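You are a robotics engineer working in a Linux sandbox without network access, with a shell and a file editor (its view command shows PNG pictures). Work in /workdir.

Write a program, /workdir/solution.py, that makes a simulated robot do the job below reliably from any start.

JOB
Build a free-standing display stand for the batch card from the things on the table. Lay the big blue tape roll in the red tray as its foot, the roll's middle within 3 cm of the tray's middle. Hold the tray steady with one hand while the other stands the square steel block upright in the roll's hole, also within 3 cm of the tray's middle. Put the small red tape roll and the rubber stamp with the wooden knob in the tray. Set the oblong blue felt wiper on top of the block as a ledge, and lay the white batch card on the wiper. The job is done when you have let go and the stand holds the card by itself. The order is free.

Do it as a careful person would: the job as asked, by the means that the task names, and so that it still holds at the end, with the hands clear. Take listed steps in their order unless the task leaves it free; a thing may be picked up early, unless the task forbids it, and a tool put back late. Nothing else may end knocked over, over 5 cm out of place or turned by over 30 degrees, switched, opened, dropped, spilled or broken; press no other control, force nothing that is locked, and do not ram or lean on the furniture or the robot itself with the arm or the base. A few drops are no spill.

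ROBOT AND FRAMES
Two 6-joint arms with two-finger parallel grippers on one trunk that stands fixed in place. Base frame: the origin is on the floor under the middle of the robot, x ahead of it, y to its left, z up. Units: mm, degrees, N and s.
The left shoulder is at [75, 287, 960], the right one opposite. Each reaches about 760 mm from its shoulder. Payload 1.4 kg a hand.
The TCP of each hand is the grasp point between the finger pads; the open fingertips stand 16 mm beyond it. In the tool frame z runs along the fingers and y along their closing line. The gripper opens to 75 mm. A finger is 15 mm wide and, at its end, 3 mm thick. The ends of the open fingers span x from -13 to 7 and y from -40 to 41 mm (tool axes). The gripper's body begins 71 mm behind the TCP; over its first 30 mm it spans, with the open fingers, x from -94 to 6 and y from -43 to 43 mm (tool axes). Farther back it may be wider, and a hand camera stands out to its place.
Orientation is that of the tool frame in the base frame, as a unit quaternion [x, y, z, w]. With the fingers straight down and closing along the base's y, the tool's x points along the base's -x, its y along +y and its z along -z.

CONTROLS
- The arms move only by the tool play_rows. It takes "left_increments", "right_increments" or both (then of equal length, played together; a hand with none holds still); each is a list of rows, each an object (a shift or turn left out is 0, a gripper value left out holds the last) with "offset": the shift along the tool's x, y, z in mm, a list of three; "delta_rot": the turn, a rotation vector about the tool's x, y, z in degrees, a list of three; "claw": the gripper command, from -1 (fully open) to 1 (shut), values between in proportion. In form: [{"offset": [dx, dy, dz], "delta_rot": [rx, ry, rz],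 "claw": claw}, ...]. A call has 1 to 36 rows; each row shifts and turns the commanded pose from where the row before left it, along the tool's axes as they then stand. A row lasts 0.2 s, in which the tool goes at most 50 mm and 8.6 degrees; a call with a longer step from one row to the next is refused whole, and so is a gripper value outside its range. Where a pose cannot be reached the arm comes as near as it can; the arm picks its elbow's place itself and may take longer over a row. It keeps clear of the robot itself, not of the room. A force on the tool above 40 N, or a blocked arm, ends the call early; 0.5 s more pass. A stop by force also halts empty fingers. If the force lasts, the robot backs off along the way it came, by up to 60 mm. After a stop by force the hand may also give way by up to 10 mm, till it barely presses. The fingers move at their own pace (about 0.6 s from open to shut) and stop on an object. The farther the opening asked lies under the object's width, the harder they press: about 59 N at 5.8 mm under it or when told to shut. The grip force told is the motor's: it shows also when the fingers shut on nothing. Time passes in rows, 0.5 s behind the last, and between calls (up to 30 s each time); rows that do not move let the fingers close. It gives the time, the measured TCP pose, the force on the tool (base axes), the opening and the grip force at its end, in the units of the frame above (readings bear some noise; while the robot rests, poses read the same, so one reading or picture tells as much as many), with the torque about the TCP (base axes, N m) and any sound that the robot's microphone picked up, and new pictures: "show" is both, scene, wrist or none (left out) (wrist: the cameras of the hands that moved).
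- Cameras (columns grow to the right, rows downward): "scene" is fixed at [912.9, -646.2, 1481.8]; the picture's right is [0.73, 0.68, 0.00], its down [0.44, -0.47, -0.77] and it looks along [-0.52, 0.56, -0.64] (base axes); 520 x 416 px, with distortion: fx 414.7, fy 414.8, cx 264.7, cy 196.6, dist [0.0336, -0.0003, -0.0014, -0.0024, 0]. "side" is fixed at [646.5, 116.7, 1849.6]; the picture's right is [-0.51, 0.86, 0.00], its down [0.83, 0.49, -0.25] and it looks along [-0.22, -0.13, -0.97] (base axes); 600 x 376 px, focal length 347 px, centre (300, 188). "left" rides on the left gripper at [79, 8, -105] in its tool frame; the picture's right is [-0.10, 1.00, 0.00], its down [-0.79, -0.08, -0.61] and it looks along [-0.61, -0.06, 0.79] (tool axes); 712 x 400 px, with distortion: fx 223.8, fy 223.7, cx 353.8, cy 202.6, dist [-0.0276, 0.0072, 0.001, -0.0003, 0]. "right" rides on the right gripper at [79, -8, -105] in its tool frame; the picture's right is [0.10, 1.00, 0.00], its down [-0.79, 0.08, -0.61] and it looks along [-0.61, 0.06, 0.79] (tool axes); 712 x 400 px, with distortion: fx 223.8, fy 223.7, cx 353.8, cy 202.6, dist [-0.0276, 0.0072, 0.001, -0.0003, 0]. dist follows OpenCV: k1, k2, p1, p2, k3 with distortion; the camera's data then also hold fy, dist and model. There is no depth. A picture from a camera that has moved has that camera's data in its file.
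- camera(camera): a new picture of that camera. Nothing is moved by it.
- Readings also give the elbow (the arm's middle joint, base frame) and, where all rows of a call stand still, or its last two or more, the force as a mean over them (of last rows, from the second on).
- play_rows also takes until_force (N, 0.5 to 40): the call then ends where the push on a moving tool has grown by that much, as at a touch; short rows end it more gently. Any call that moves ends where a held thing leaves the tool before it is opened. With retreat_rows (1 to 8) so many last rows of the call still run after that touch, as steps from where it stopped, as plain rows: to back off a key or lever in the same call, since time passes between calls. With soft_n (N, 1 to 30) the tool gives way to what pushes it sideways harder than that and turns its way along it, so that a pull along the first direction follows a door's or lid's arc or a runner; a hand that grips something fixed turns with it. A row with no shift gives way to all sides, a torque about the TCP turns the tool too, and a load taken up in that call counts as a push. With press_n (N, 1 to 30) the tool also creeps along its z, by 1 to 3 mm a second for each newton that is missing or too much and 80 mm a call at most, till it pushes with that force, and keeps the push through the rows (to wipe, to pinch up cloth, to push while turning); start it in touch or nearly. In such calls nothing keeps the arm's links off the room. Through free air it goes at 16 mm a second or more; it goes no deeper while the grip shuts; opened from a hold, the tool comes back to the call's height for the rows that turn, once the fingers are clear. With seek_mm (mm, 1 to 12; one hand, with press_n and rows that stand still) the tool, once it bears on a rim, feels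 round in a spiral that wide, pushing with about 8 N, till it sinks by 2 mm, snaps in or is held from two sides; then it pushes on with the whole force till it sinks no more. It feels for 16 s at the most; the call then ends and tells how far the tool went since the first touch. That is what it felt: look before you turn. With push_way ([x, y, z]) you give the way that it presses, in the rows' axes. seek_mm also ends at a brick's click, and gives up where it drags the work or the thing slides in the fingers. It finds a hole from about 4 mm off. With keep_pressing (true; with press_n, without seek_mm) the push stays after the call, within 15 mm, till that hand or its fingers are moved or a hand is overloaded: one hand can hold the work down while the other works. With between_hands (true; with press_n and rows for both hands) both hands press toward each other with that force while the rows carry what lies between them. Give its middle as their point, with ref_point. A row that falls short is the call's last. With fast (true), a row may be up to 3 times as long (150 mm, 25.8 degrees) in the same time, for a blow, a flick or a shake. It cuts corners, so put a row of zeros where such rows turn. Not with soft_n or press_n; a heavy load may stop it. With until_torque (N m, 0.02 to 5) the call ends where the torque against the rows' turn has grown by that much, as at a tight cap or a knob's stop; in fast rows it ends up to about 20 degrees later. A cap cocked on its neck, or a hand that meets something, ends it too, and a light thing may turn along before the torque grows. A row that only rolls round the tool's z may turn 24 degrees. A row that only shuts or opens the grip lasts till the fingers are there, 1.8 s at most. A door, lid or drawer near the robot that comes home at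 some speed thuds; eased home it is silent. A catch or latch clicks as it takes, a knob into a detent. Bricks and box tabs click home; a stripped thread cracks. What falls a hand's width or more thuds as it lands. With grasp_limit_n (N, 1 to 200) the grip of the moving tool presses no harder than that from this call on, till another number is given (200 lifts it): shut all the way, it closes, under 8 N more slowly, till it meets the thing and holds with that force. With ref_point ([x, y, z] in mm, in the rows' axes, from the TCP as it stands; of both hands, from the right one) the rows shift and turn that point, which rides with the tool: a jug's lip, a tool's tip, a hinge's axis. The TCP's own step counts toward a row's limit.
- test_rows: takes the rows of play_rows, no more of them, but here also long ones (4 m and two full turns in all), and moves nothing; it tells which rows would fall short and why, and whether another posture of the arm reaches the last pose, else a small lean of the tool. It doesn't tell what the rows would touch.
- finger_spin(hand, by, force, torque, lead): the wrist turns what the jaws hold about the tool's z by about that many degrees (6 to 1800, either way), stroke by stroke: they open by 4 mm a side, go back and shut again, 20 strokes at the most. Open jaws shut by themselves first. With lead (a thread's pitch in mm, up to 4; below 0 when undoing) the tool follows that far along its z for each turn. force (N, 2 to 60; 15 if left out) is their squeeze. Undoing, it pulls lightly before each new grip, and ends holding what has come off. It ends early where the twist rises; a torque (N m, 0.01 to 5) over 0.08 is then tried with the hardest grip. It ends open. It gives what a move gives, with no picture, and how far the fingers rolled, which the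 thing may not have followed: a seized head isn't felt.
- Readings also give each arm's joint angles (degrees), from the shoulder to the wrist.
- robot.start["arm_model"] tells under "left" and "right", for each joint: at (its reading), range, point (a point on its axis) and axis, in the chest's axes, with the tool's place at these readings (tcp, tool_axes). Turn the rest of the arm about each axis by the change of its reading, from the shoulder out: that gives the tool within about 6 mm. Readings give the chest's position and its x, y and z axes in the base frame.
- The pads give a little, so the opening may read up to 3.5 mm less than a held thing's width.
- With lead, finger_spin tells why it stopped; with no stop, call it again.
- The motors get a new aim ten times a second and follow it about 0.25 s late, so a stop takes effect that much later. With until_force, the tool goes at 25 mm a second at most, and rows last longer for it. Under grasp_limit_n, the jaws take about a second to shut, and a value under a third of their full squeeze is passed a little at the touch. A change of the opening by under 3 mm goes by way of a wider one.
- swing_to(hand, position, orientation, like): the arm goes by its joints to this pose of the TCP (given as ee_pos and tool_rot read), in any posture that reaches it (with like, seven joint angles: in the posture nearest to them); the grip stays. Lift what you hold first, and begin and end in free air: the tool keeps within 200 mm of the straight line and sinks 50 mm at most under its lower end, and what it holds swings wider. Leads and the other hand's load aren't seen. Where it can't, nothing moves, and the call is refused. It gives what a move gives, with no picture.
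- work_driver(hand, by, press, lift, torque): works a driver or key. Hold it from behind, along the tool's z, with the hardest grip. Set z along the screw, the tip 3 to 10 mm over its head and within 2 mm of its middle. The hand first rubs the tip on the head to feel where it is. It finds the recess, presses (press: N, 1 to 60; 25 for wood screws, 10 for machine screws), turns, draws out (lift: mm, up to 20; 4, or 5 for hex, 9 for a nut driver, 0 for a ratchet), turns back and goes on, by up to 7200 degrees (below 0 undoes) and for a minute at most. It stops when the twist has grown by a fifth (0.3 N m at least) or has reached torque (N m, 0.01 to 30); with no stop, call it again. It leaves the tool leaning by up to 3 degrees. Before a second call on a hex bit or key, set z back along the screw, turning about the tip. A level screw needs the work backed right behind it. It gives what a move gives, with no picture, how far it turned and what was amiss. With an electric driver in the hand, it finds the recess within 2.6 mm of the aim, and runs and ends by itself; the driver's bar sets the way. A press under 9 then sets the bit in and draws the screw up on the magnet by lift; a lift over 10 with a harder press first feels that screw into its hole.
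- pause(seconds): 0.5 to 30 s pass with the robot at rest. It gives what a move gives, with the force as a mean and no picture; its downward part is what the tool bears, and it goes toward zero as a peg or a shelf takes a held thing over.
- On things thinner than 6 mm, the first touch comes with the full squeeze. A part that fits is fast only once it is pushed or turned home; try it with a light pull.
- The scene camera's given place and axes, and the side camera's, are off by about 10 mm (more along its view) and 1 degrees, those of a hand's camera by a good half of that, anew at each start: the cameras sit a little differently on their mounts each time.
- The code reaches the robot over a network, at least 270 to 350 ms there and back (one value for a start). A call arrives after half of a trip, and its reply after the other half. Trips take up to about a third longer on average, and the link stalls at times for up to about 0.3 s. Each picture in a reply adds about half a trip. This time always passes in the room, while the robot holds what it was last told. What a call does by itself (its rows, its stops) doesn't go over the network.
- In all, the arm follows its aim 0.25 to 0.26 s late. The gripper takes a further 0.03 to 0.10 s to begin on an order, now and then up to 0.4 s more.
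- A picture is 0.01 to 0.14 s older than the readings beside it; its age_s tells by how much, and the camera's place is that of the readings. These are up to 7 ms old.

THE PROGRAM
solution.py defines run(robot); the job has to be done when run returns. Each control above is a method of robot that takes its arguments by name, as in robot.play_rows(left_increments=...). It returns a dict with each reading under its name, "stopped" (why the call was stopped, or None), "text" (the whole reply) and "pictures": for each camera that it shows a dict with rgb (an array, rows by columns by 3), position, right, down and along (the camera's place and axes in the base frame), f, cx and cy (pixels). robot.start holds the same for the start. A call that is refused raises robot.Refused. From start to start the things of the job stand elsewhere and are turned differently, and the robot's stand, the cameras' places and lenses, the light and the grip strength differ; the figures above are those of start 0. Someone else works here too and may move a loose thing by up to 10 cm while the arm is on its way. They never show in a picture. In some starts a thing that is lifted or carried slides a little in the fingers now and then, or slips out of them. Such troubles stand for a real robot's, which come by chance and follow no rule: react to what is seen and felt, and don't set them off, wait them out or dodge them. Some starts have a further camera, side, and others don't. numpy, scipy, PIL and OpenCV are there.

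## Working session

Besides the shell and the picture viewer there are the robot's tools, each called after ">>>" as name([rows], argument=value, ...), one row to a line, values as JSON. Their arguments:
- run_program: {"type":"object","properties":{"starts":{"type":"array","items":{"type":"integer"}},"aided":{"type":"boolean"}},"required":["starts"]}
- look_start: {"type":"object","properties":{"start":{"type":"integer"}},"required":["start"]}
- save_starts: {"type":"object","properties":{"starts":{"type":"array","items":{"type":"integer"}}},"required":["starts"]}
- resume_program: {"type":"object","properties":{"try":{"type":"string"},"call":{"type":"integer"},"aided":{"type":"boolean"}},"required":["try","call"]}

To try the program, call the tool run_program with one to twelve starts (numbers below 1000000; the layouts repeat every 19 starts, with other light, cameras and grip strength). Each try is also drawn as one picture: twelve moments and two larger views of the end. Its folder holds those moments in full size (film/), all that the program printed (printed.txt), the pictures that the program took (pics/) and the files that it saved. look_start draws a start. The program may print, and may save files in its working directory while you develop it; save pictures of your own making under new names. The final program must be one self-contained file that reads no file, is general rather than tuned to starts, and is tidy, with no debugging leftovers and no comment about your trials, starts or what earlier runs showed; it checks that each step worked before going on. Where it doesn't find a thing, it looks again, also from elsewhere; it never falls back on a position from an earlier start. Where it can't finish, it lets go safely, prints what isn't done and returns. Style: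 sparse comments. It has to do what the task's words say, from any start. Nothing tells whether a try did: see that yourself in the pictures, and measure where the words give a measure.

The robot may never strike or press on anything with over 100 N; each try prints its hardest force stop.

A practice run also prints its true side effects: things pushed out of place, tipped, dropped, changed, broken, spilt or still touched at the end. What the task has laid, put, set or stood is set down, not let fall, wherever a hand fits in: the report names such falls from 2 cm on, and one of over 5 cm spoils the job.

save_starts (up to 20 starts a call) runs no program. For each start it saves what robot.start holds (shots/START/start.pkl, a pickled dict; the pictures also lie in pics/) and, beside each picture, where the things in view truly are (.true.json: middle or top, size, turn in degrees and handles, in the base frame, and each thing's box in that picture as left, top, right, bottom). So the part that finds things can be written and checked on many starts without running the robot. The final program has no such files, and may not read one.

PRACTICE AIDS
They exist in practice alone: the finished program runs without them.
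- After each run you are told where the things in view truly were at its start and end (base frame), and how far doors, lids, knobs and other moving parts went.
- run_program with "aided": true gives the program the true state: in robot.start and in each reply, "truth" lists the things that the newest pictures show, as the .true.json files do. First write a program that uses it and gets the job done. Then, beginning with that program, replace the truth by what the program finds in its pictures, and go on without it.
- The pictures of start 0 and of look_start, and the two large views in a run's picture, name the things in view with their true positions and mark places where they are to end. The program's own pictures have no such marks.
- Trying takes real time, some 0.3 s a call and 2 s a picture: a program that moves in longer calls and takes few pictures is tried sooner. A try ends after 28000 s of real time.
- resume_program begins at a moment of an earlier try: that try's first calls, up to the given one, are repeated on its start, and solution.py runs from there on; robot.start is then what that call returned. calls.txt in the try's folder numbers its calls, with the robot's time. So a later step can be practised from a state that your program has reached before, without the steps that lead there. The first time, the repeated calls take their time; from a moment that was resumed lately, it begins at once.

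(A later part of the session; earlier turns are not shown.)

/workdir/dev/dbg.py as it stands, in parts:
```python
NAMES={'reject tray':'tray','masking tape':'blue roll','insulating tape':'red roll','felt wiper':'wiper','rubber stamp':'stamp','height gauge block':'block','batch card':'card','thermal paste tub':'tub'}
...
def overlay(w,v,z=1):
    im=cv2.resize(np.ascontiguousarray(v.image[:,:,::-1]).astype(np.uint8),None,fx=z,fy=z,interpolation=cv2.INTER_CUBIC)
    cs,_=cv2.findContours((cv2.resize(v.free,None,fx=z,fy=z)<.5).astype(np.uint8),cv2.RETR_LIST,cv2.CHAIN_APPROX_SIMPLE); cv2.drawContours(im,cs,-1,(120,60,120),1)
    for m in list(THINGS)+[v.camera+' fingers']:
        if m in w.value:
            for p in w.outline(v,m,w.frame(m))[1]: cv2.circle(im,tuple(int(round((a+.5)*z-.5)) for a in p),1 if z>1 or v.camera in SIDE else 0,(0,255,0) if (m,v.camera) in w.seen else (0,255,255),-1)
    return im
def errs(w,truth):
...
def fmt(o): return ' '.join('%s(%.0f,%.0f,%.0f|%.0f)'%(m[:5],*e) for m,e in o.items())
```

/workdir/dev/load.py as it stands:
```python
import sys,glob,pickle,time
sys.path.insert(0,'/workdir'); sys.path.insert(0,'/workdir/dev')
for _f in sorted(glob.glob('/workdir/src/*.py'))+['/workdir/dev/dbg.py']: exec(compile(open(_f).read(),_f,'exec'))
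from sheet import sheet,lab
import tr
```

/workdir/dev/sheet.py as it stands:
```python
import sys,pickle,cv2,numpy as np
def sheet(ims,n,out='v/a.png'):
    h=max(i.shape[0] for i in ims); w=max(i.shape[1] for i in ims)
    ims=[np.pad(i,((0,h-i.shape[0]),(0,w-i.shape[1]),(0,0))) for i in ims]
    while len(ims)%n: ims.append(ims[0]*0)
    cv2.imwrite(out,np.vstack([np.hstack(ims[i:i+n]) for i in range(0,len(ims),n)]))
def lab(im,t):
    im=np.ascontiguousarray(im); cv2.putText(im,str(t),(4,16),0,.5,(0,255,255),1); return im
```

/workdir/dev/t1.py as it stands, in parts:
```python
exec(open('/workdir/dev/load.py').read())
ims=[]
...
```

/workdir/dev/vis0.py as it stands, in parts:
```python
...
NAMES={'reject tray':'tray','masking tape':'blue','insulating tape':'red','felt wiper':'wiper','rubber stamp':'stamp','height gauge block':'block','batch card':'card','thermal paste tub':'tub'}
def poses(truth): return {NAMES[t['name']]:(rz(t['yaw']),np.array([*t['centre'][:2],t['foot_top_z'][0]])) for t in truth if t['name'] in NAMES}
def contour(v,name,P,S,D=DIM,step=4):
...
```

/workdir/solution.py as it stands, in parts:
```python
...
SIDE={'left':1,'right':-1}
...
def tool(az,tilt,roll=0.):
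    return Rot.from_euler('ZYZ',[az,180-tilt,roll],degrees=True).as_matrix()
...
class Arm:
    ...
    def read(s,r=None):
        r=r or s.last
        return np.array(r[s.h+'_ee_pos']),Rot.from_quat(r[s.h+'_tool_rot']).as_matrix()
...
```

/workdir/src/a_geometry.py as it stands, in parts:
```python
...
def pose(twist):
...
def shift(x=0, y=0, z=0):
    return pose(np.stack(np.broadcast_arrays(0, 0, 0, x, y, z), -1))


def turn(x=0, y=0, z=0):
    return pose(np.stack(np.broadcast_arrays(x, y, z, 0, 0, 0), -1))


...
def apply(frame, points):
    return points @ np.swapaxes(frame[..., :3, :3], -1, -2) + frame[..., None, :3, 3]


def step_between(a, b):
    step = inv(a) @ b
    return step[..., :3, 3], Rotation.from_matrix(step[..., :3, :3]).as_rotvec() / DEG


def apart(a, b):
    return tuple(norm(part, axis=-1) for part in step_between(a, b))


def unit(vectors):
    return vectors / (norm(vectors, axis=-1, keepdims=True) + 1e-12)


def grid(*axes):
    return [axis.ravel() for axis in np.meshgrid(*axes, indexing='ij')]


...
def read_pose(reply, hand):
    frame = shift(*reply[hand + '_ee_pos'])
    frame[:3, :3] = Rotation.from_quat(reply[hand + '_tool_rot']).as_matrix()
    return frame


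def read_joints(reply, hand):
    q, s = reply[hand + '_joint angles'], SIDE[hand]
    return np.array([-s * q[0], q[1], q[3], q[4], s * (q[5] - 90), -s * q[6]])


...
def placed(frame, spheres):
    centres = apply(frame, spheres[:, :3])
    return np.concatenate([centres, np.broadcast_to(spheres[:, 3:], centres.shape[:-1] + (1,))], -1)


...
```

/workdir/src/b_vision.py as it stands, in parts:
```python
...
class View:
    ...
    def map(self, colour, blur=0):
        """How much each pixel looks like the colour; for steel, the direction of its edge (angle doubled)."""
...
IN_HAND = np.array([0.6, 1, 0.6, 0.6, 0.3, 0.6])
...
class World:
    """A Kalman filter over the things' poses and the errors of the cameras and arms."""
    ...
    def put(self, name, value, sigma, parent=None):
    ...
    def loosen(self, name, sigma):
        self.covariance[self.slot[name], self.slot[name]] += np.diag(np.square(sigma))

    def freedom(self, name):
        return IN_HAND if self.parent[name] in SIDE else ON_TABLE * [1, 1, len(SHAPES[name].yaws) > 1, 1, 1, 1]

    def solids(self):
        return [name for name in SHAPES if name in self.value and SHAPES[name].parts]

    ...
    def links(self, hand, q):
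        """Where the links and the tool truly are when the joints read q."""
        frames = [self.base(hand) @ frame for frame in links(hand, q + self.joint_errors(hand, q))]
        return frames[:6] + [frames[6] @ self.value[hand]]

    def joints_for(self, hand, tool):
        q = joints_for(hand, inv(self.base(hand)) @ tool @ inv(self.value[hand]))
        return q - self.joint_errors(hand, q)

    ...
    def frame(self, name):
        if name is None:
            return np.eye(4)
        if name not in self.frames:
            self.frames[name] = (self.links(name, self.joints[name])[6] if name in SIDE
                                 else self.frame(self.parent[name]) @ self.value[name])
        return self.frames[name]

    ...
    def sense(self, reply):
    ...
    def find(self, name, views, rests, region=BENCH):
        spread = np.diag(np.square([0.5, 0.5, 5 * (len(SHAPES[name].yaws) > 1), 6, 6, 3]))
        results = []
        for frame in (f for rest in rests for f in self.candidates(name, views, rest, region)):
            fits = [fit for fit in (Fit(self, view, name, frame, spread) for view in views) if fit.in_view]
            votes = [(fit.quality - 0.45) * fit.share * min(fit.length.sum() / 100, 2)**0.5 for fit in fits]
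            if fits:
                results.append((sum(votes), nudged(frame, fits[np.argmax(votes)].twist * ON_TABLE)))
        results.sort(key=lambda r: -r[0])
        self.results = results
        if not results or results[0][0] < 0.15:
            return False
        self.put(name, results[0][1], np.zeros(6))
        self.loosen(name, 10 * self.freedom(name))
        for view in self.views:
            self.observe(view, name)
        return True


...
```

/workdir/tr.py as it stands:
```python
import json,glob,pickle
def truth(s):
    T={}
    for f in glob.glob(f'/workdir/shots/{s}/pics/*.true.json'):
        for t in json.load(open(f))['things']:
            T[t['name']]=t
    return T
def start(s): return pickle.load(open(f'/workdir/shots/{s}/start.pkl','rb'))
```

```bash
cd /workdir; cat > src/c_arm.py <<'E'


# Moving an arm.

FRICTION = np.array([0.15, 0.55, 0.5, 0.4, 0.3, 0.35])
OPEN = 75.0


class Trouble(Exception):
    """A step did not go as planned."""


class Arm:
    """Steers one arm by its joints, leading them by their friction and by their sag under a load."""

    def __init__(self, robot, world, hand):
        self.robot, self.world, self.hand = robot, world, hand
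        self.command = read_pose(robot.start, hand)
        self.aim = joints_for(hand, self.command)
        self.friction, self.heading, self.bias = FRICTION.copy(), np.zeros(6), np.zeros(6)
        self.held = None

    def send(self, rows, show='none', **options):
        for first in range(0, len(rows), 36):
            reply = self.robot.play_rows(**{self.hand + '_increments': rows[first:first + 36]}, **options,
                                         show=show if first + 36 >= len(rows) else 'none')
            self.world.sense(reply)
            if reply['stopped']:
                self.restart(reply)
                raise Trouble(f"the {self.hand} arm stopped: {reply['stopped']}")
        if show != 'none':
            self.world.look(reply['pictures'])

    def restart(self, reply):
        """After a stop the commanded pose is unknown, so command a known one."""
        self.heading, self.bias = np.zeros(6), np.zeros(6)
        if self.world.gap[self.hand] < 1:
            self.world.load[self.hand] = 0.0
        self.aim = self.world.joints[self.hand]
        self.command = self.command_for(self.aim, self.world.load[self.hand])
        try:
            self.world.sense(self.robot.swing_to(
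                hand=self.hand, position=self.command[:3, 3].tolist(), like=list(reply[self.hand + '_joint angles']),
                orientation=Rotation.from_matrix(self.command[:3, :3]).as_quat().tolist()))
        except self.robot.Refused:
            self.command = read_pose(reply, self.hand)

    def command_for(self, q, load):
        q = q + self.heading * self.friction + self.bias - load * sag(self.hand, q)
        return links(self.hand, np.clip(q, JOINT_LOW - [0, 0, 3, 0, 0, 0], JOINT_HIGH))[6]

    def follow(self, path, load=None, gap=None, touching=False, show='none'):
        before = self.world.load[self.hand]
        load = before if load is None else load
        rows = []
        for k, q in enumerate(path):
            travel = q - self.aim
            self.heading = np.clip(self.heading + travel / 0.12, -1, 1)
            self.bias *= 1 - 1 / (len(path) - k) if load < before else np.exp(-np.abs(travel) / (60 if load > 5 else 8))
            target = self.command_for(q, before + (load - before) * (k + 1) / len(path))
            offset, rotation = step_between(self.command, target)
            count = int(max(norm(offset) / 48, norm(rotation) / 8.4)) + 1
            for _ in range(count):
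                rows.append({'offset': (offset / count).tolist(), 'delta_rot': (rotation / count).tolist()})
                self.command = self.command @ pose(np.r_[rotation, offset] / count)
            self.aim = q
        if gap is not None:
            rows[0]['claw'] = 1 - 2 * gap / OPEN
        self.world.load[self.hand] = load
        self.send(rows + [{}] * (4 if load > 5 or gap else 1), show)
        if not touching:
            lag = self.aim - self.world.joints[self.hand]
            friction = np.clip(self.friction + 0.3 * lag * self.heading, 0, 3 * FRICTION)
            self.bias += lag - (friction - self.friction) * self.heading
            self.friction, self.aim = friction, self.world.joints[self.hand]

    def through(self, corners, speed=35, **options):
        """Goes smoothly through joint positions, at so many mm a row."""
        corners = np.vstack([self.aim, corners])
        tools = links(self.hand, corners)[6]
        distance, angle = apart(tools[:-1], tools[1:])
        marks = np.r_[0, np.cumsum(np.maximum(distance, 6 * angle) + 1e-6)]
        count = int(1.5 * marks[-1] / speed) + 3
        eased = marks[-1] * (1 - np.cos(np.linspace(0, np.pi, count + 1)[1:])) / 2
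        self.follow(np.array([np.interp(eased, marks, joint) for joint in corners.T]).T, **options)

    def move(self, tool, speed=15, **options):
        """Goes straight to a true pose of the tool."""
        now = self.world.links(self.hand, self.aim)[6]
        offset, rotation = step_between(now, tool)
        corners = self.world.joints_for(self.hand, now @ pose(np.linspace(0, np.r_[rotation, offset], 6)[1:]))
        self.through(np.clip(corners, JOINT_LOW, JOINT_HIGH), speed, **options)

    def bear(self, load):
        count = int(abs(load - self.world.load[self.hand])) + 1
        self.follow([self.aim] * count, load=load, touching=True)

    def set_gap(self, gap, force=200):
        self.send([{'claw': 1 - 2 * gap / OPEN}, {}, {}], grasp_limit_n=force)
E
cat > src/d_plan.py <<'E'


# Choosing grips, places and ways.

class Handling:
    def __init__(self, support, level, width, opening, weight, force=200):
        self.support, self.level, self.width = support, level, width
        self.opening, self.weight, self.force = opening, weight, force


HANDLING = {
    'blue roll': Handling('tray', TRAY_FLOOR, (14, 27), 48, 1.0),
    'block': Handling('tray', TRAY_FLOOR, (36, 43), OPEN, 11.2),
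    'red roll': Handling('tray', TRAY_FLOOR, (57, 65), OPEN, 0.4, 30),
    'stamp': Handling('tray', TRAY_FLOOR, (26, 35), OPEN, 0.5, 30),
    'wiper': Handling('block', 91, (19, 28), 60, 0.6),
    'card': Handling('wiper', 42, (0.6, 5), 27, 0.1, 15),
    'tray': Handling(None, 0, (0.6, 9), 36, 0, 30),
}
STEPS = ('blue roll', 'block', 'red roll', 'stamp', 'wiper', 'card')
TILTS = np.r_[-10, 0, 10, 20:60:5]
IMPOSSIBLE = 100


def pinch(x, y, z, yaw, tilt, bite):
    """Fingers closing level on a point, which lies `bite` beyond the TCP."""
    return shift(x, y, z) @ turn(z=yaw) @ turn(y=180 - tilt) @ shift(z=-bite)


def grips(name):
    """Tool poses in the thing's frame before and after shutting, their cost, and the thing's equal turns."""
    if name == 'card':
        side, slant, dip, roll = grid([-1, 1], np.arange(-50, 51, 10), [15, 19, 24], [-90, 90])
        corner = turn(z=180 + 31 * side) @ shift(66 - np.abs(slant) / 8, 0, 0.8) @ turn(z=180 + slant)
        return (shift(z=2) @ corner @ turn(y=90 + dip) @ turn(z=roll), corner @ turn(y=90) @ turn(z=roll),
                (slant / 50)**2 + (dip - 15) / 10, [0, 180])
    side, tilt = grid([-1, 1] if name == 'blue roll' else [0], TILTS)
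    height, bite, period = {'blue roll': (19.5, 3, 10), 'red roll': (14.5, 8, 10), 'stamp': (62, 2, 10),
                            'wiper': (32, 4, 180), 'block': (70, 0, 90)}[name]
    tools = pinch(0, 47 * side, height, 0, tilt, bite)
    return tools, tools, ((tilt - 20) / 40)**2, np.arange(0, 360, period)


def tray_grips():
    spots = [(x, 98 * s, 0) for s in (-1, 1) for x in range(-120, 121, 30)]
    spots += [(163 * s, y, 90) for s in (-1, 1) for y in range(-60, 61, 30)]
    spot, flip, tilt = grid(np.arange(len(spots)), [0, 180], TILTS)
    x, y, yaw = np.array(spots)[spot].T
    return pinch(x, y, 38, yaw + flip, tilt, 4), ((tilt - 20) / 40)**2


def backed(tool, distance, name):
    """The tool drawn back from a grip: along the fingers, and upward unless they lie around the card."""
    result = tool.copy()
    result[..., :3, 3] += distance * unit([0, 0, name != 'card'] - tool[..., :3, 2])
    return result


def penalty(share):
    """The cost of having only this share of the wanted margin."""
    return 4 * np.clip(1 - share, 0, 5)**2 + 30 * np.clip(0.3 - share, 0, 2)


class Planner:
    def __init__(self, world, hand, other_joints=()):
        self.world, self.hand = world, hand
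        other = OTHER[hand]
        self.other = np.vstack([group[::2] for q in (world.joints[other], *other_joints)
                                for group in world.spheres(other, world.links(other, q))])

    def strain(self, tools):
        q = self.world.joints_for(self.hand, tools)
        margin = np.minimum(q - JOINT_LOW, JOINT_HIGH - q) / [20, 20, 20, 10, 20, 15]
        return ((3 * np.maximum(1 - margin, 0)**2 + IMPOSSIBLE * (margin < 0)).sum(-1)
                + 0.5 * (q[..., 4] / 90)**2 + 0.3 * (q[..., 5] / 90)**2)

    def crowding(self, q, gap, target=None, room=1.0):
        """The cost of what the arm, and what it holds, come near at these joint positions."""
        world, frames = self.world, self.world.links(self.hand, q)
        groups = world.spheres(self.hand, frames, gap)
        fingers, body = np.concatenate(groups[:2], -2), np.concatenate(groups[2:-1], -2)
        held = [name for name in world.solids() if world.parent[name] == self.hand]
        names = set(world.solids()) - set(held)
        checks = [(fingers, names - {target}, 10, 7), (body, names, 18, 0)]
        checks += [(placed(shift(z=12 * (room == 1)) @ frames[6] @ world.value[name], SHAPES[name].spheres), names, 10, 0)
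                   for name in held]
        cost = 0
        for spheres, obstacles, margin, allowance in checks:
            centres, radii = spheres[..., :3], spheres[..., 3]
            cost += penalty((world.distance(centres, obstacles) - radii).min(-1) / (margin * room))
            cost += penalty((centres[..., 2] - radii - TABLE + allowance).min(-1) / (margin * room))
            few = spheres[..., ::3 if spheres is not body else 1, :]
            gaps = (cdist(few[..., :3].reshape(-1, 3), self.other[:, :3]) - self.other[:, 3]).min(1)
            cost += penalty((gaps.reshape(few.shape[:-1]) - few[..., 3]).min(-1) / 60)
        return cost

    def access(self, tools, name):
        return sum(weight * self.crowding(self.world.joints_for(self.hand, backed(tools, distance, name)),
                                          HANDLING[name].opening, name)
                   for distance, weight in ((0, 1), (25, 0.6), (60, 0.4)))

    def reach(self, tools, name):
        return self.strain(tools) + self.strain(shift(z=40) @ tools) + self.strain(backed(tools, 50, name)) / 2

    def best(self, tools, cost, name):
        """The number and the cost of the best of these tool poses."""
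        bound = cost + self.reach(tools, name)
        order = np.argsort(bound)[:6000]
        choice, least = order[0], IMPOSSIBLE
        for batch in np.array_split(order, len(order) // 300 + 1):
            if bound[batch[0]] < least:
                total = bound[batch] + self.access(tools[batch], name)
                if total.min() < least:
                    choice, least = batch[total.argmin()], total.min()
        return choice, least

    def places(self, name):
        """Where the thing may end, in its support's frame, and the cost of each place."""
        world, handling = self.world, HANDLING[name]
        spots, cost = np.zeros((1, 3)), np.zeros(1)
        if name == 'blue roll':
            spots = np.stack(grid([-8, 0, 8], [-8, 0, 8], [0]), 1)
            cost = norm(spots, axis=1) / 6
        elif name == 'block':
            spots = (inv(world.frame('tray')) @ world.frame('blue roll'))[None, :3, 3]
        elif handling.support == 'tray':
            spots = np.stack(grid(np.arange(-120, 121, 12), np.arange(-52, 53, 13), [15]), 1)
            room = world.distance(apply(world.frame('tray'), spots), set(world.solids()) - {name}) - 34
            keep = np.argsort(-room)[:50]
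            spots, cost = spots[keep], penalty(room[keep] / 14)
        spot, yaw = grid(np.arange(len(spots)), np.arange(0, 360, 10 if len(spots) > 9 else 5))
        return shift(spots[spot, 0], spots[spot, 1], handling.level) @ turn(z=yaw), cost[spot]

    def transfer(self, name):
        """The best grip for taking the thing and setting it down: cost, tool before and after shutting, at the end."""
        before, after, cost, turns = grips(name)
        turns = turn(z=np.array(turns))
        tools = self.world.frame(name) @ turns @ before[:, None]
        cost = cost[:, None] + self.reach(tools, name)
        within = cost < IMPOSSIBLE
        if within.any():
            cost[within] += self.access(tools[within], name)
        turns, cost = turns[cost.argmin(1)], cost.min(1)
        places, place_cost = self.places(name)
        ends = (self.world.frame(HANDLING[name].support) @ places @ after[:, None]).reshape(-1, 4, 4)
        choice, least = self.best(ends, (cost[:, None] + place_cost).ravel(), name)
        grip = choice // len(places)
        return least, turns[grip] @ before[grip], turns[grip] @ after[grip], ends[choice]

    def place(self, name):
        places, cost = self.places(name)
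        tools = self.world.frame(HANDLING[name].support) @ places @ inv(self.world.value[name])
        choice, least = self.best(tools, cost, name)
        if least >= IMPOSSIBLE:
            raise Trouble(f'no way to set the {name} down')
        return places[choice]

    def route(self, start, tool, gap):
        """Joint positions that lead to a tool pose, rising and drawing in as far as the things between need."""
        end = np.clip(self.world.joints_for(self.hand, tool), JOINT_LOW, JOINT_HIGH)
        rises = [a * np.array([0, -1, 0, 1, 0, 0]) + b * np.array([0, -0.8, 1, -0.2, 0, 0])
                 for a, b in ((0, 0), (4, 0), (8, 0), (13, 0), (19, 0), (26, 0), (2, 15), (10, 15), (16, 30))]
        routes = np.clip([[start, start + a, end + b, end] for a in rises for b in rises], JOINT_LOW, JOINT_HIGH - 2)
        paths = np.concatenate([np.linspace(routes[:, k], routes[:, k + 1], count, axis=1)
                                for k, count in enumerate((4, 20, 4))], 1)
        lengths = norm(np.diff(links(self.hand, paths)[6][..., :3, 3], axis=1), axis=2)
        crowding = self.crowding(paths, gap, room=2.5)
        cost = (lengths * (1 + crowding[:, 1:] + crowding[:, :-1])).sum(1) + 100 * crowding.max(1)
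        return np.vstack([routes[cost.argmin(), 1:3], end])
E
cat > src/e_job.py <<'E'


# The job.

PARK = (250, 400, 1020, 0, 0)
SURVEY = ((400, 170, 1000, -15, 5), (460, 330, 985, 0, 10), (400, 470, 990, 5, 5))


def station(hand, x, y, z, yaw, tilt):
    return pinch(x, y * SIDE[hand], z, yaw * SIDE[hand], tilt, 0)


class Job:
    def __init__(self, robot):
        self.robot = robot
        self.world = World(robot.start)
        self.arms = {hand: Arm(robot, self.world, hand) for hand in SIDE}
        self.fixed_cameras = [camera for camera in robot.start['pictures'] if camera not in SIDE]

    def look(self, *cameras):
        self.world.look({camera: self.robot.camera(camera=camera)['pictures'][camera] for camera in cameras})

    def travel(self, hand, tool, gap=None, show='none'):
        arm = self.arms[hand]
        route = Planner(self.world, hand).route(arm.aim, tool, gap)
        arm.through(route, 22 if arm.held else 40, gap=gap, show=show)

    def park(self, hand):
        if apart(self.world.frame(hand), station(hand, *PARK))[0] > 60:
            self.travel(hand, station(hand, *PARK))

    def rests(self, name):
        return [shift(z=TABLE + 30 * (name == 'card'))]

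    def survey(self):
        world = self.world
        world.look(self.robot.start['pictures'])
        views = [view for view in world.views if view.camera not in SIDE]
        for name in THINGS[:5]:
            world.find(name, views, self.rests(name))
        for hand in SIDE:
            for spot in SURVEY:
                self.arms[hand].through(world.joints_for(hand, station(hand, *spot)), 40, show='wrist')
                views += world.views
            self.arms[hand].through(world.joints_for(hand, station(hand, *PARK)), 40)
        for name in THINGS:
            if name not in world.value and not world.find(name, views, self.rests(name)):
                raise Trouble(f'the {name} was not found')
        world.put('tub', shift(z=-30), np.zeros(6), 'card')

    def sees(self, name):
        return any(seen == name for seen, _ in self.world.seen)

    def refind(self, name):
        world = self.world
        x, y, z = world.frame(name)[:3, 3]
        self.look(*self.fixed_cameras, *SIDE)
        if not self.sees(name):
            world.find(name, world.views, [shift(z=z)], (x - 150, x + 150, y - 150, y + 150))

    def close_in(self, hand, name, target, tolerance, watcher=None):
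        """Moves and looks until the tool is at target(), which goes with the named thing."""
        for _ in range(4):
            aimed = target()
            self.arms[hand].move(aimed, show='wrist')
            seen = self.sees(name)
            if watcher:
                self.look(watcher)
            if not seen and not self.sees(name):
                raise Trouble(f'the {name} is not seen where it was')
            distance, angle = apart(self.world.frame(hand), target())
            if distance < tolerance and angle < tolerance:
                return
            if apart(aimed, target())[0] > 15:
                raise Trouble(f'the {name} has moved')
        if distance > 2 * tolerance:
            raise Trouble(f'the {hand} hand does not get to the {name}')

    def grasp(self, hand, name, grip):
        world, arm, handling = self.world, self.arms[hand], HANDLING[name]
        planned = world.frame(name) @ grip
        self.travel(hand, backed(planned, 70, name), handling.opening, 'both')
        if not self.sees(name):
            self.refind(name)
        distance, angle = apart(planned, world.frame(name) @ grip)
        if distance > 12 or angle > 8:
            raise Trouble(f'the {name} has moved')
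        try:
            for distance, tolerance in ((32, 4), (0, 2.5)):
                self.close_in(hand, name, lambda: backed(world.frame(name) @ grip, distance, name), tolerance)
            arm.set_gap(0, handling.force)
            if not handling.width[0] < world.gap[hand] < handling.width[1]:
                arm.set_gap(handling.opening)
                raise Trouble(f'the fingers missed the {name}')
        except Trouble:
            arm.move(backed(world.frame(hand), 70, name))
            self.refind(name)
            raise

    def pick(self, hand, name, before, after):
        world, arm = self.world, self.arms[hand]
        self.grasp(hand, name, before)
        if world.parent['tub'] == name:
            world.put('tub', world.frame('tub'), np.zeros(6))
        world.put(name, inv(after), 3 * IN_HAND, hand)
        arm.held = name
        arm.bear(HANDLING[name].weight)
        arm.move(shift(z=35) @ world.links(hand, arm.aim)[6], 10, show='wrist')

    def set_down(self, hand, name):
        world, arm, handling = self.world, self.arms[hand], HANDLING[name]
        watcher = OTHER[hand] if name == 'card' else None
        guide = 'blue roll' if name == 'block' else handling.support
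        place = Planner(world, hand).place(name)

        def above(height):
            return shift(z=height) @ world.frame(handling.support) @ place @ inv(world.value[name])

        self.travel(hand, above(45), show='both')
        for height, tolerance in ((33, 3), (7, 2)):
            self.close_in(hand, guide, lambda: above(height), tolerance, watcher)
        arm.move(above(-1), 5, touching=True)
        arm.bear(0.0)
        arm.set_gap(handling.opening)
        arm.held = None
        world.put(name, place, np.zeros(6), handling.support)
        world.loosen(name, 3 * world.freedom(name))
        arm.move(backed(world.links(hand, arm.aim)[6], 65, name), 12, show='both')
        if watcher:
            self.look(watcher)

    def hold_tray(self, hand, busy):
        tools, cost = tray_grips()
        choice, least = Planner(self.world, hand, busy).best(self.world.frame('tray') @ tools, cost, 'tray')
        if least >= IMPOSSIBLE:
            raise Trouble('no way to hold the tray')
        self.grasp(hand, 'tray', tools[choice])
        self.arms[hand].held = 'tray'
        self.world.loosen('tray', [0, 0, 1, 2, 2, 0])

    def release_tray(self, hand):
        arm = self.arms[hand]
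        arm.set_gap(HANDLING['tray'].opening)
        arm.held = None
        arm.move(backed(self.world.frame(hand), 65, 'tray'))

    def watch(self, hand, name, busy):
        yaw, tilt, distance = grid(np.arange(-90, 91, 10), [45, 55, 65], [120, 150])
        tools = pinch(*self.world.frame(name)[:3, 3] + [0, 0, 40], yaw, tilt, distance) @ shift(-26)
        choice, _ = Planner(self.world, hand, busy).best(tools, np.abs(tilt - 65) / 10 + distance / 60, name)
        self.travel(hand, tools[choice], OPEN, 'wrist')

    def transfer(self, name):
        world = self.world
        hand = 'left' if world.frame(name)[1, 3] > world.frame('tray')[1, 3] else 'right'
        other = OTHER[hand]
        if not self.arms[other].held:
            self.park(other)
        cost, before, after, end = Planner(world, hand).transfer(name)
        if cost >= IMPOSSIBLE:
            raise Trouble(f'no way to take the {name}')
        busy = world.joints_for(hand, np.array([world.frame(name) @ before, end, shift(z=60) @ end]))
        if name == 'block' and not self.arms[other].held:
            self.park(hand)
            self.hold_tray(other, busy)
        if name == 'card':
            self.park(hand)
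            self.watch(other, 'wiper', busy)
        self.pick(hand, name, before, after)
        self.set_down(hand, name)
        if name == 'block':
            self.release_tray(other)

    def run(self):
        self.survey()
        for name in STEPS:
            for _ in range(3):
                try:
                    self.transfer(name)
                    break
                except Trouble as trouble:
                    print(trouble)
                    if any(arm.held in STEPS for arm in self.arms.values()):
                        return
            else:
                return
        for hand in SIDE:
            self.park(hand)


def run(robot):
    Job(robot).run()
E
python - <<'E'
p='/workdir/src/b_vision.py'; s=open(p).read()
s=s.replace("""        spread = np.diag(np.square([0.5, 0.5, 5 * (len(SHAPES[name].yaws) > 1), 6, 6, 3]))""","""        doubt = 6 if self.solids() else 18
        spread = np.diag(np.square([0.5, 0.5, 5 * (len(SHAPES[name].yaws) > 1), doubt, doubt, doubt / 2]))""")
open(p,'w').write(s)
E
cat > dev/suffix.py <<'E'


# ---- development logging
import pickle, time, copy, traceback, builtins, os
_T={}; _REC=[]; _N=[0]
def note(*a):
    with open('log.txt','a') as f: builtins.print(*a,file=f)
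def print(*a): note('PRINT',*a); builtins.print(*a)
class _Rob:
    def __init__(s,r): s.r=r; s.start=r.start; s.Refused=r.Refused; s.n=0; s.tr(r.start)
    def tr(s,r):
        if r.get('truth'): _T.clear(); _T.update({t['name']:t for t in r['truth']})
    def __getattr__(s,k):
        def f(**kw):
            s.n+=1
            try: r=getattr(s.r,k)(**kw)
            except s.Refused as e: note('REFUSED',k,e); raise
            s.tr(r); hs=[h for h in SIDE if h+'_increments' in kw]
            odd=[l for l in r['text'].split('\n') if not l.startswith(('time','left_','right_','chest','left joints allow','right joints allow'))]
            for h in hs:
                a=_J.arms[h]; q=read_joints(r,h)
                note('#%d t%.1f %s %d rows'%(s.n,r['time'],h,len(kw[h+'_increments'])),'pos',np.array(r[h+'_ee_pos']).round(),'q',q.round(),'lag',(a.aim-q).round(2).tolist(),'mm',links(h,q)[6][:3,3]-links(h,a.aim)[6][:3,3],'F',np.array(r[h+'_force']).round(),'gap',r[h+'_finger_gap'])
                _REC.append(dict(n=s.n,h=h,q=q,aim=a.aim.copy(),cmd=joints_for(h,a.command),head=a.heading.copy(),load=_J.world.load[h],held=a.held,fr=a.friction.copy(),bias=a.bias.copy()))
            if (odd and k!='camera') or r.get('stopped'): note('  ODD #%d'%s.n,k,r.get('stopped'),odd)
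            return r
        return f
_obs=World.observe; _look=World.look; _find=World.find; _Q=[]
def _o(w,v,m):
    f=_obs(w,v,m)
    if f: _Q.append('%s:%s %.2f/%d/%d%s'%(v.camera[:2],m[:5],f.quality,f.length.sum(),f.surprise,'' if (m,v.camera) in w.seen else '!'))
    return f
def _l(w,pics):
    _Q.clear(); _N[0]+=1; os.makedirs('looks',exist_ok=True)
    st={k:copy.deepcopy(v) for k,v in w.__dict__.items() if k not in('views','results')}
    pickle.dump(dict(state=st,pics={c:dict(p,rgb=cv2.imencode('.png',p['rgb'])[1]) for c,p in pics.items()},truth=dict(_T)),open('look%03d.pkl'%_N[0],'wb'))
    _look(w,pics); note('  L%d'%_N[0],' '.join(_Q))
    if _T: note('     err',fmt(errs(w,_T.values())))
    for v in w.views: cv2.imwrite('L%03d_%s.jpg'%(_N[0],v.camera),overlay(w,v))
def _f(w,m,*a,**k):
    t=time.process_time(); r=_find(w,m,*a,**k); note('FIND',m,bool(r),[(round(s,2),f[:3,3].round().tolist()) for s,f in w.results[:4]],'%.1fs'%(time.process_time()-t)); return r
World.observe=_o; World.look=_l; World.find=_f
def _wrap(cls,k,show=None):
    g=getattr(cls,k)
    def f(s,*a,**kw):
        t=time.process_time()
        if not show: note('>>',k,[x for x in a if isinstance(x,(str,int,float))])
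        r=g(s,*a,**kw)
        if show: note('  ..',k,show(s,a,r),'%.1fs'%(time.process_time()-t))
        return r
    setattr(cls,k,f)
for _k in [k for k,v in vars(Job).items() if callable(v) and k not in('__init__','look','travel','sees','rests','close_in','in_place','holds','unfinished')]: _wrap(Job,_k)
_wrap(Job,'close_in',lambda s,a,r:np.r_[step_between(a[2](),s.world.frame(a[0]))])
_wrap(Planner,'best',lambda s,a,r:(a[2],round(r[1],1),'tilt %.0f'%np.degrees(np.arccos(-a[0][r[0]][2,2])),s.world.joints_for(s.hand,a[0][r[0]]).round().tolist()))
_wrap(Planner,'route',lambda s,a,r:((r[0]-a[0])[1:3].round().tolist(),(r[1]-r[2])[1:3].round().tolist()))
def run(robot):
    global _J
    _J=Job(_Rob(robot))
    try: _J.run()
    except Exception: note(traceback.format_exc()); raise
    finally:
        pickle.dump(_REC,open('rec.pkl','wb')); note('END cpu',time.process_time())
        for h in SIDE: note(h,'offsets',_J.world.value[h+' offsets'],'give',_J.world.value[h+' give'].round(2).tolist(),'fr',_J.arms[h].friction.round(2).tolist())
E
cat > build.sh <<'E'
#!/bin/bash
cd /workdir
if [ "$1" = final ]; then cat src/*.py > solution.py; else cat src/*.py dev/dbg.py dev/suffix.py > solution.py; fi
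python -c "import solution"
E
chmod +x build.sh; ./build.sh
cat > dev/t2.py <<'E'
exec(open('/workdir/dev/load.py').read())
def tw(s):
    st=tr.start(s); w=World(st)
    for t in tr.truth(s).values():
        m=NAMES.get(t['name'])
        if m: w.put(m,shift(*t['centre'][:2],t['foot_top_z'][0])@turn(z=t['yaw']),np.zeros(6))
    w.put('machine',shift(*w.frame('tub')[:3,3]+[250,-675,0]),np.zeros(6))
    for h in SIDE: w.joints[h]=joints_for(h,station(h,*PARK))
    return w
tilt=lambda T:np.degrees(np.arccos(-T[2,2]))
if __name__=='__main__':
  for s in map(int,sys.argv[1:]):
    w=tw(s); print(s)
    for m in STEPS:
        t0=time.time(); h='left' if w.frame(m)[1,3]>w.frame('tray')[1,3] else 'right'
        P=Planner(w,h); c,b,a,e=P.transfer(m); T=w.frame(m)@b
        print('  %-9s %5.1f'%(m,c),'tilt %2.0f'%tilt(T),w.joints_for(h,T).round(),'r%.1f a%.1f'%(P.reach(T,m),P.access(T,m)),'->',w.joints_for(h,e).round(),'r%.1f a%.1f'%(P.reach(e,m),P.access(e,m)),(inv(w.frame('tray'))@e@inv(a))[:2,3].round(),'%.1fs'%(time.time()-t0))
        if m=='block':
            tools,cost=tray_grips(); i,c=Planner(w,OTHER[h],w.joints_for(h,np.array([T,e,shift(z=60)@e]))).best(w.frame('tray')@tools,cost,'tray')
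            print('  hold      %5.1f'%c,'tilt %2.0f'%tilt(tools[i]),w.joints_for(OTHER[h],w.frame('tray')@tools[i]).round(),tools[i][:2,3].round())
        w.put(m,e@inv(a),np.zeros(6))
E
export OMP_NUM_THREADS=1 OPENBLAS_NUM_THREADS=1; (python dev/t2.py $(seq 0 9) > /tmp/o1 2>&1 &  python dev/t2.py $(seq 10 18) > /tmp/o2 2>&1; wait); head -16 /tmp/o1; cat /tmp/o1 /tmp/o2 | awk 'NF==1{s=$1;next} {c=substr($0,13,5)+0; if(c>4) print s,$0}'
```

```text
0
  blue roll   0.1 tilt 30 [ 10.  52.  74.  25.   5. -10.] r0.0 a0.0 -> [36. 63. 51. 36.  1. -1.] r0.0 a0.0 [ 0. -0.] 0.1s
  block       2.0 tilt 50 [-10.  34. 103.  -7.   6.  -5.] r0.0 a1.4 -> [-32.  42.  88.   1.  12. -10.] r0.0 a0.0 [0. 0.] 0.1s
  hold        0.0 tilt 20 [17. 52. 66. 43. -3.  8.] [163. -31.]
  red roll    0.2 tilt 30 [ 7. 63. 51. 37. -8. 15.] r0.0 a0.0 -> [-25.  39.  95.  16.   6. -11.] r0.0 a0.0 [-96. -39.] 0.1s
  stamp       0.0 tilt 20 [-20.  36.  89.  35.  -0.   1.] r0.0 a0.0 -> [23. 55. 54. 51. -2.  4.] r0.0 a0.0 [108. -26.] 0.1s
  wiper       1.6 tilt 40 [ -12.   34.  103.   52.   39. -103.] r1.3 a0.0 -> [32. 48. 60. 33.  1. -1.] r0.0 a0.0 [ 0. -0.] 0.1s
  card        2.4 tilt 71 [ 33.  43. 121.  -5. -69. -23.] r0.9 a0.0 -> [ -9.  49. 114. -73. -47. -90.] r1.1 a0.0 [ 0. -0.] 0.1s
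1
  blue roll   0.2 tilt 35 [-2. 62. 55. 28. -1.  1.] r0.0 a0.0 -> [27. 51. 76. 18.  4. -5.] r0.0 a0.0 [-0.  0.] 0.1s
  block       0.4 tilt 40 [ -0.  55.  59.  32.  22. -29.] r0.2 a0.0 -> [-33.  42.  83.  15.   1.  -1.] r0.0 a0.0 [-0. -0.] 0.1s
  hold        0.0 tilt 20 [15. 56. 58. 47. -7. 20.] [-163.  -59.]
  red roll    2.9 tilt 50 [10. 72. 45. 14. -3.  3.] r0.0 a1.3 -> [-46.  52.  83.  -3.  15. -13.] r0.1 a1.1 [-108.   13.] 0.2s
  stamp       0.1 tilt 35 [-15.  39.  88.  18.  -0.   0.] r0.0 a0.0 -> [42. 57. 54. 34.  1. -1.] r0.0 a0.0 [96. 39.] 0.1s
  wiper       0.1 tilt 30 [  5.  31. 107.  13.  -7.  11.] r0.0 a0.0 -> [33. 49. 53. 48.  1. -1.] r0.0 a0.0 [-0. -0.] 0.1s
  card        2.5 tilt 71 [ 29.  48. 111. -10. -68. -33.] r0.8 a0.0 -> [ -9.  49. 114. -73. -56. -90.] r1.3 a0.0 [0. 0.] 0.1s
3   block       6.8 tilt 55 [-20.  44.  89.  -7.  15. -11.] r0.0 a5.9 -> [-45.  33. 107. -13.  19. -14.] r0.1 a0.0 [ 0. -0.] 0.1s
11   block     100.0 tilt 50 [ -4.  77.  21.  42. -33.  33.] r210.0 a205.9 -> [-33.  36.  99.  -5.   1.  -1.] r0.0 a0.4 [-0. -0.] 0.0s
14   red roll   39.2 tilt 55 [10. 73. 45.  7. -2.  2.] r0.0 a22.9 -> [-37.  65.  61.  -1.   6.  -4.] r0.0 a15.6 [108. -13.] 0.2s
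```

>>> run_program(starts=[0,1], aided=true)

```text
start 0: the program ran to its end; ended at 133 s after 35 calls; force stops 0; side effects: reject tray is still touched; end block is still touched; picture: runs/007_start0/film.png
truly, at the start (base frame, mm): masking tape middle [611.0, -241.0, 792.0], turned -179.0 degrees; reject tray middle [560.0, 13.0, 805.0], turned -82.0 degrees; height gauge block middle [588.0, 223.0, 825.0], turned 178.0 degrees; insulating tape middle [644.0, 359.0, 789.0], turned -70.0 degrees; rubber stamp middle [483.0, -458.0, 819.0], turned -151.0 degrees; felt wiper middle [423.0, -301.0, 801.0], turned -92.0 degrees; batch card middle [460.0, 290.0, 811.0], turned -90.0 degrees; main switch middle [475.0, -707.0, 852.0], turned to 0.0 degrees (shut -90.0, open 0.0); thermal paste tub middle [460.0, 290.0, 795.0], turned -90.0 degrees; feed start button middle [450.0, -780.0, 847.0], slid to -0.0 (shut 0.0, open 5.0); feed stop button middle [450.0, -840.0, 847.0], slid to -0.0 (shut 0.0, open 5.0)
truly, at the end (base frame, mm): masking tape middle [562.0, 15.0, 796.0], turned -155.0 degrees; reject tray middle [560.0, 14.0, 805.0], turned -82.0 degrees; height gauge block middle [589.0, 222.0, 826.0], turned 178.0 degrees; insulating tape middle [644.0, 359.0, 789.0], turned -70.0 degrees; rubber stamp middle [483.0, -458.0, 819.0], turned -151.0 degrees; felt wiper middle [423.0, -301.0, 801.0], turned -92.0 degrees; batch card middle [460.0, 290.0, 811.0], turned -90.0 degrees; thermal paste tub middle [460.0, 290.0, 795.0], turned -90.0 degrees; pusher back button middle [710.0, -330.0, 832.0], slid to -0.0 (shut 0.0, open 5.0); stack press button middle [710.0, -385.0, 832.0], slid to -0.0 (shut 0.0, open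 5.0); cell call button middle [710.0, -440.0, 832.0], slid to -0.0 (shut 0.0, open 5.0); stack pusher middle [938.0, 251.0, 899.0], slid to 0.0 (shut 90.0, open -500.0); clamp switch middle [710.0, -508.0, 838.0], turned to -45.0 degrees (shut -45.0, open 45.0); busbar middle [575.0, 663.0, 787.0], turned -87.0 degrees; busbar middle [623.0, 663.0, 787.0], turned -91.0 degrees
truly, parts that move: main switch turns from -90 (shut) to 0 (open) degrees: 0 at the start, 0 to 0 on the way, 0 at the end; feed start button slides from 0 (shut) to 5 (open) mm: -0 at the start, -0 to -0 on the way, -0 at the end; feed stop button slides from 0 (shut) to 5 (open) mm: -0 at the start, -0 to -0 on the way, -0 at the end; pusher back button slides from 0 (shut) to 5 (open) mm: -0 at the start, -0 to -0 on the way, -0 at the end; stack press button slides from 0 (shut) to 5 (open) mm: -0 at the start, -0 to -0 on the way, -0 at the end; cell call button slides from 0 (shut) to 5 (open) mm: -0 at the start, -0 to -0 on the way, -0 at the end; clamp switch turns from -45 (shut) to 45 (open) degrees: -45 at the start, -45 to -45 on the way, -45 at the end; feed speed switch turns from -45 (shut) to 45 (open) degrees: -45 at the start, -45 to -45 on the way, -45 at the end
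the left arm stopped: stopped in row 16 (left hand): the arm was blocked; the commanded pose is now the measured one

start 1: the program ran to its end; ended at 374 s after 112 calls; force stops 0; side effects: none; picture: runs/007_start1/film.png
truly, at the start (base frame, mm): masking tape middle [664.0, -271.0, 792.0], turned 107.0 degrees; reject tray middle [526.0, 3.0, 805.0], turned 84.0 degrees; height gauge block middle [645.0, 343.0, 825.0], turned 36.0 degrees; insulating tape middle [730.0, 404.0, 789.0], turned 55.0 degrees; rubber stamp middle [562.0, -434.0, 819.0], turned 45.0 degrees; felt wiper middle [505.0, -271.0, 801.0], turned -8.0 degrees; batch card middle [510.0, 290.0, 811.0], turned -90.0 degrees; thermal paste tub middle [510.0, 290.0, 795.0], turned -90.0 degrees; main switch middle [525.0, -707.0, 852.0], turned to 0.0 degrees (shut -90.0, open 0.0); feed start button middle [500.0, -780.0, 847.0], slid to -0.0 (shut 0.0, open 5.0)
truly, at the end (base frame, mm): masking tape middle [526.0, 1.0, 796.0], turned 142.0 degrees; reject tray middle [526.0, 2.0, 805.0], turned 84.0 degrees; height gauge block middle [526.0, 2.0, 829.0], turned -31.0 degrees; insulating tape middle [527.0, 110.0, 793.0], turned 59.0 degrees; rubber stamp middle [489.0, -103.0, 823.0], turned 83.0 degrees; felt wiper middle [525.0, 4.0, 896.0], turned 34.0 degrees; batch card middle [525.0, 5.0, 918.0], turned -107.0 degrees; thermal paste tub middle [510.0, 290.0, 795.0], turned -90.0 degrees; main switch middle [525.0, -707.0, 852.0], turned to 0.0 degrees (shut -90.0, open 0.0)
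truly, parts that move: main switch turns from -90 (shut) to 0 (open) degrees: 0 at the start, 0 to 0 on the way, 0 at the end; feed start button slides from 0 (shut) to 5 (open) mm: -0 at the start, -0 to -0 on the way, -0 at the end; pusher back button slides from 0 (shut) to 5 (open) mm: -0 at the start, -0 to -0 on the way, -0 at the end; stack press button slides from 0 (shut) to 5 (open) mm: -0 at the start, -0 to -0 on the way, -0 at the end; cell call button slides from 0 (shut) to 5 (open) mm: -0 at the start, -0 to -0 on the way, -0 at the end; clamp switch turns from -45 (shut) to 45 (open) degrees: -45 at the start, -45 to -45 on the way, -45 at the end; feed stop button slides from 0 (shut) to 5 (open) mm: -0 at the start, -0 to -0 on the way, -0 at the end; feed speed switch turns from -45 (shut) to 45 (open) degrees: -45 at the start, -45 to -45 on the way, -45 at the end
```

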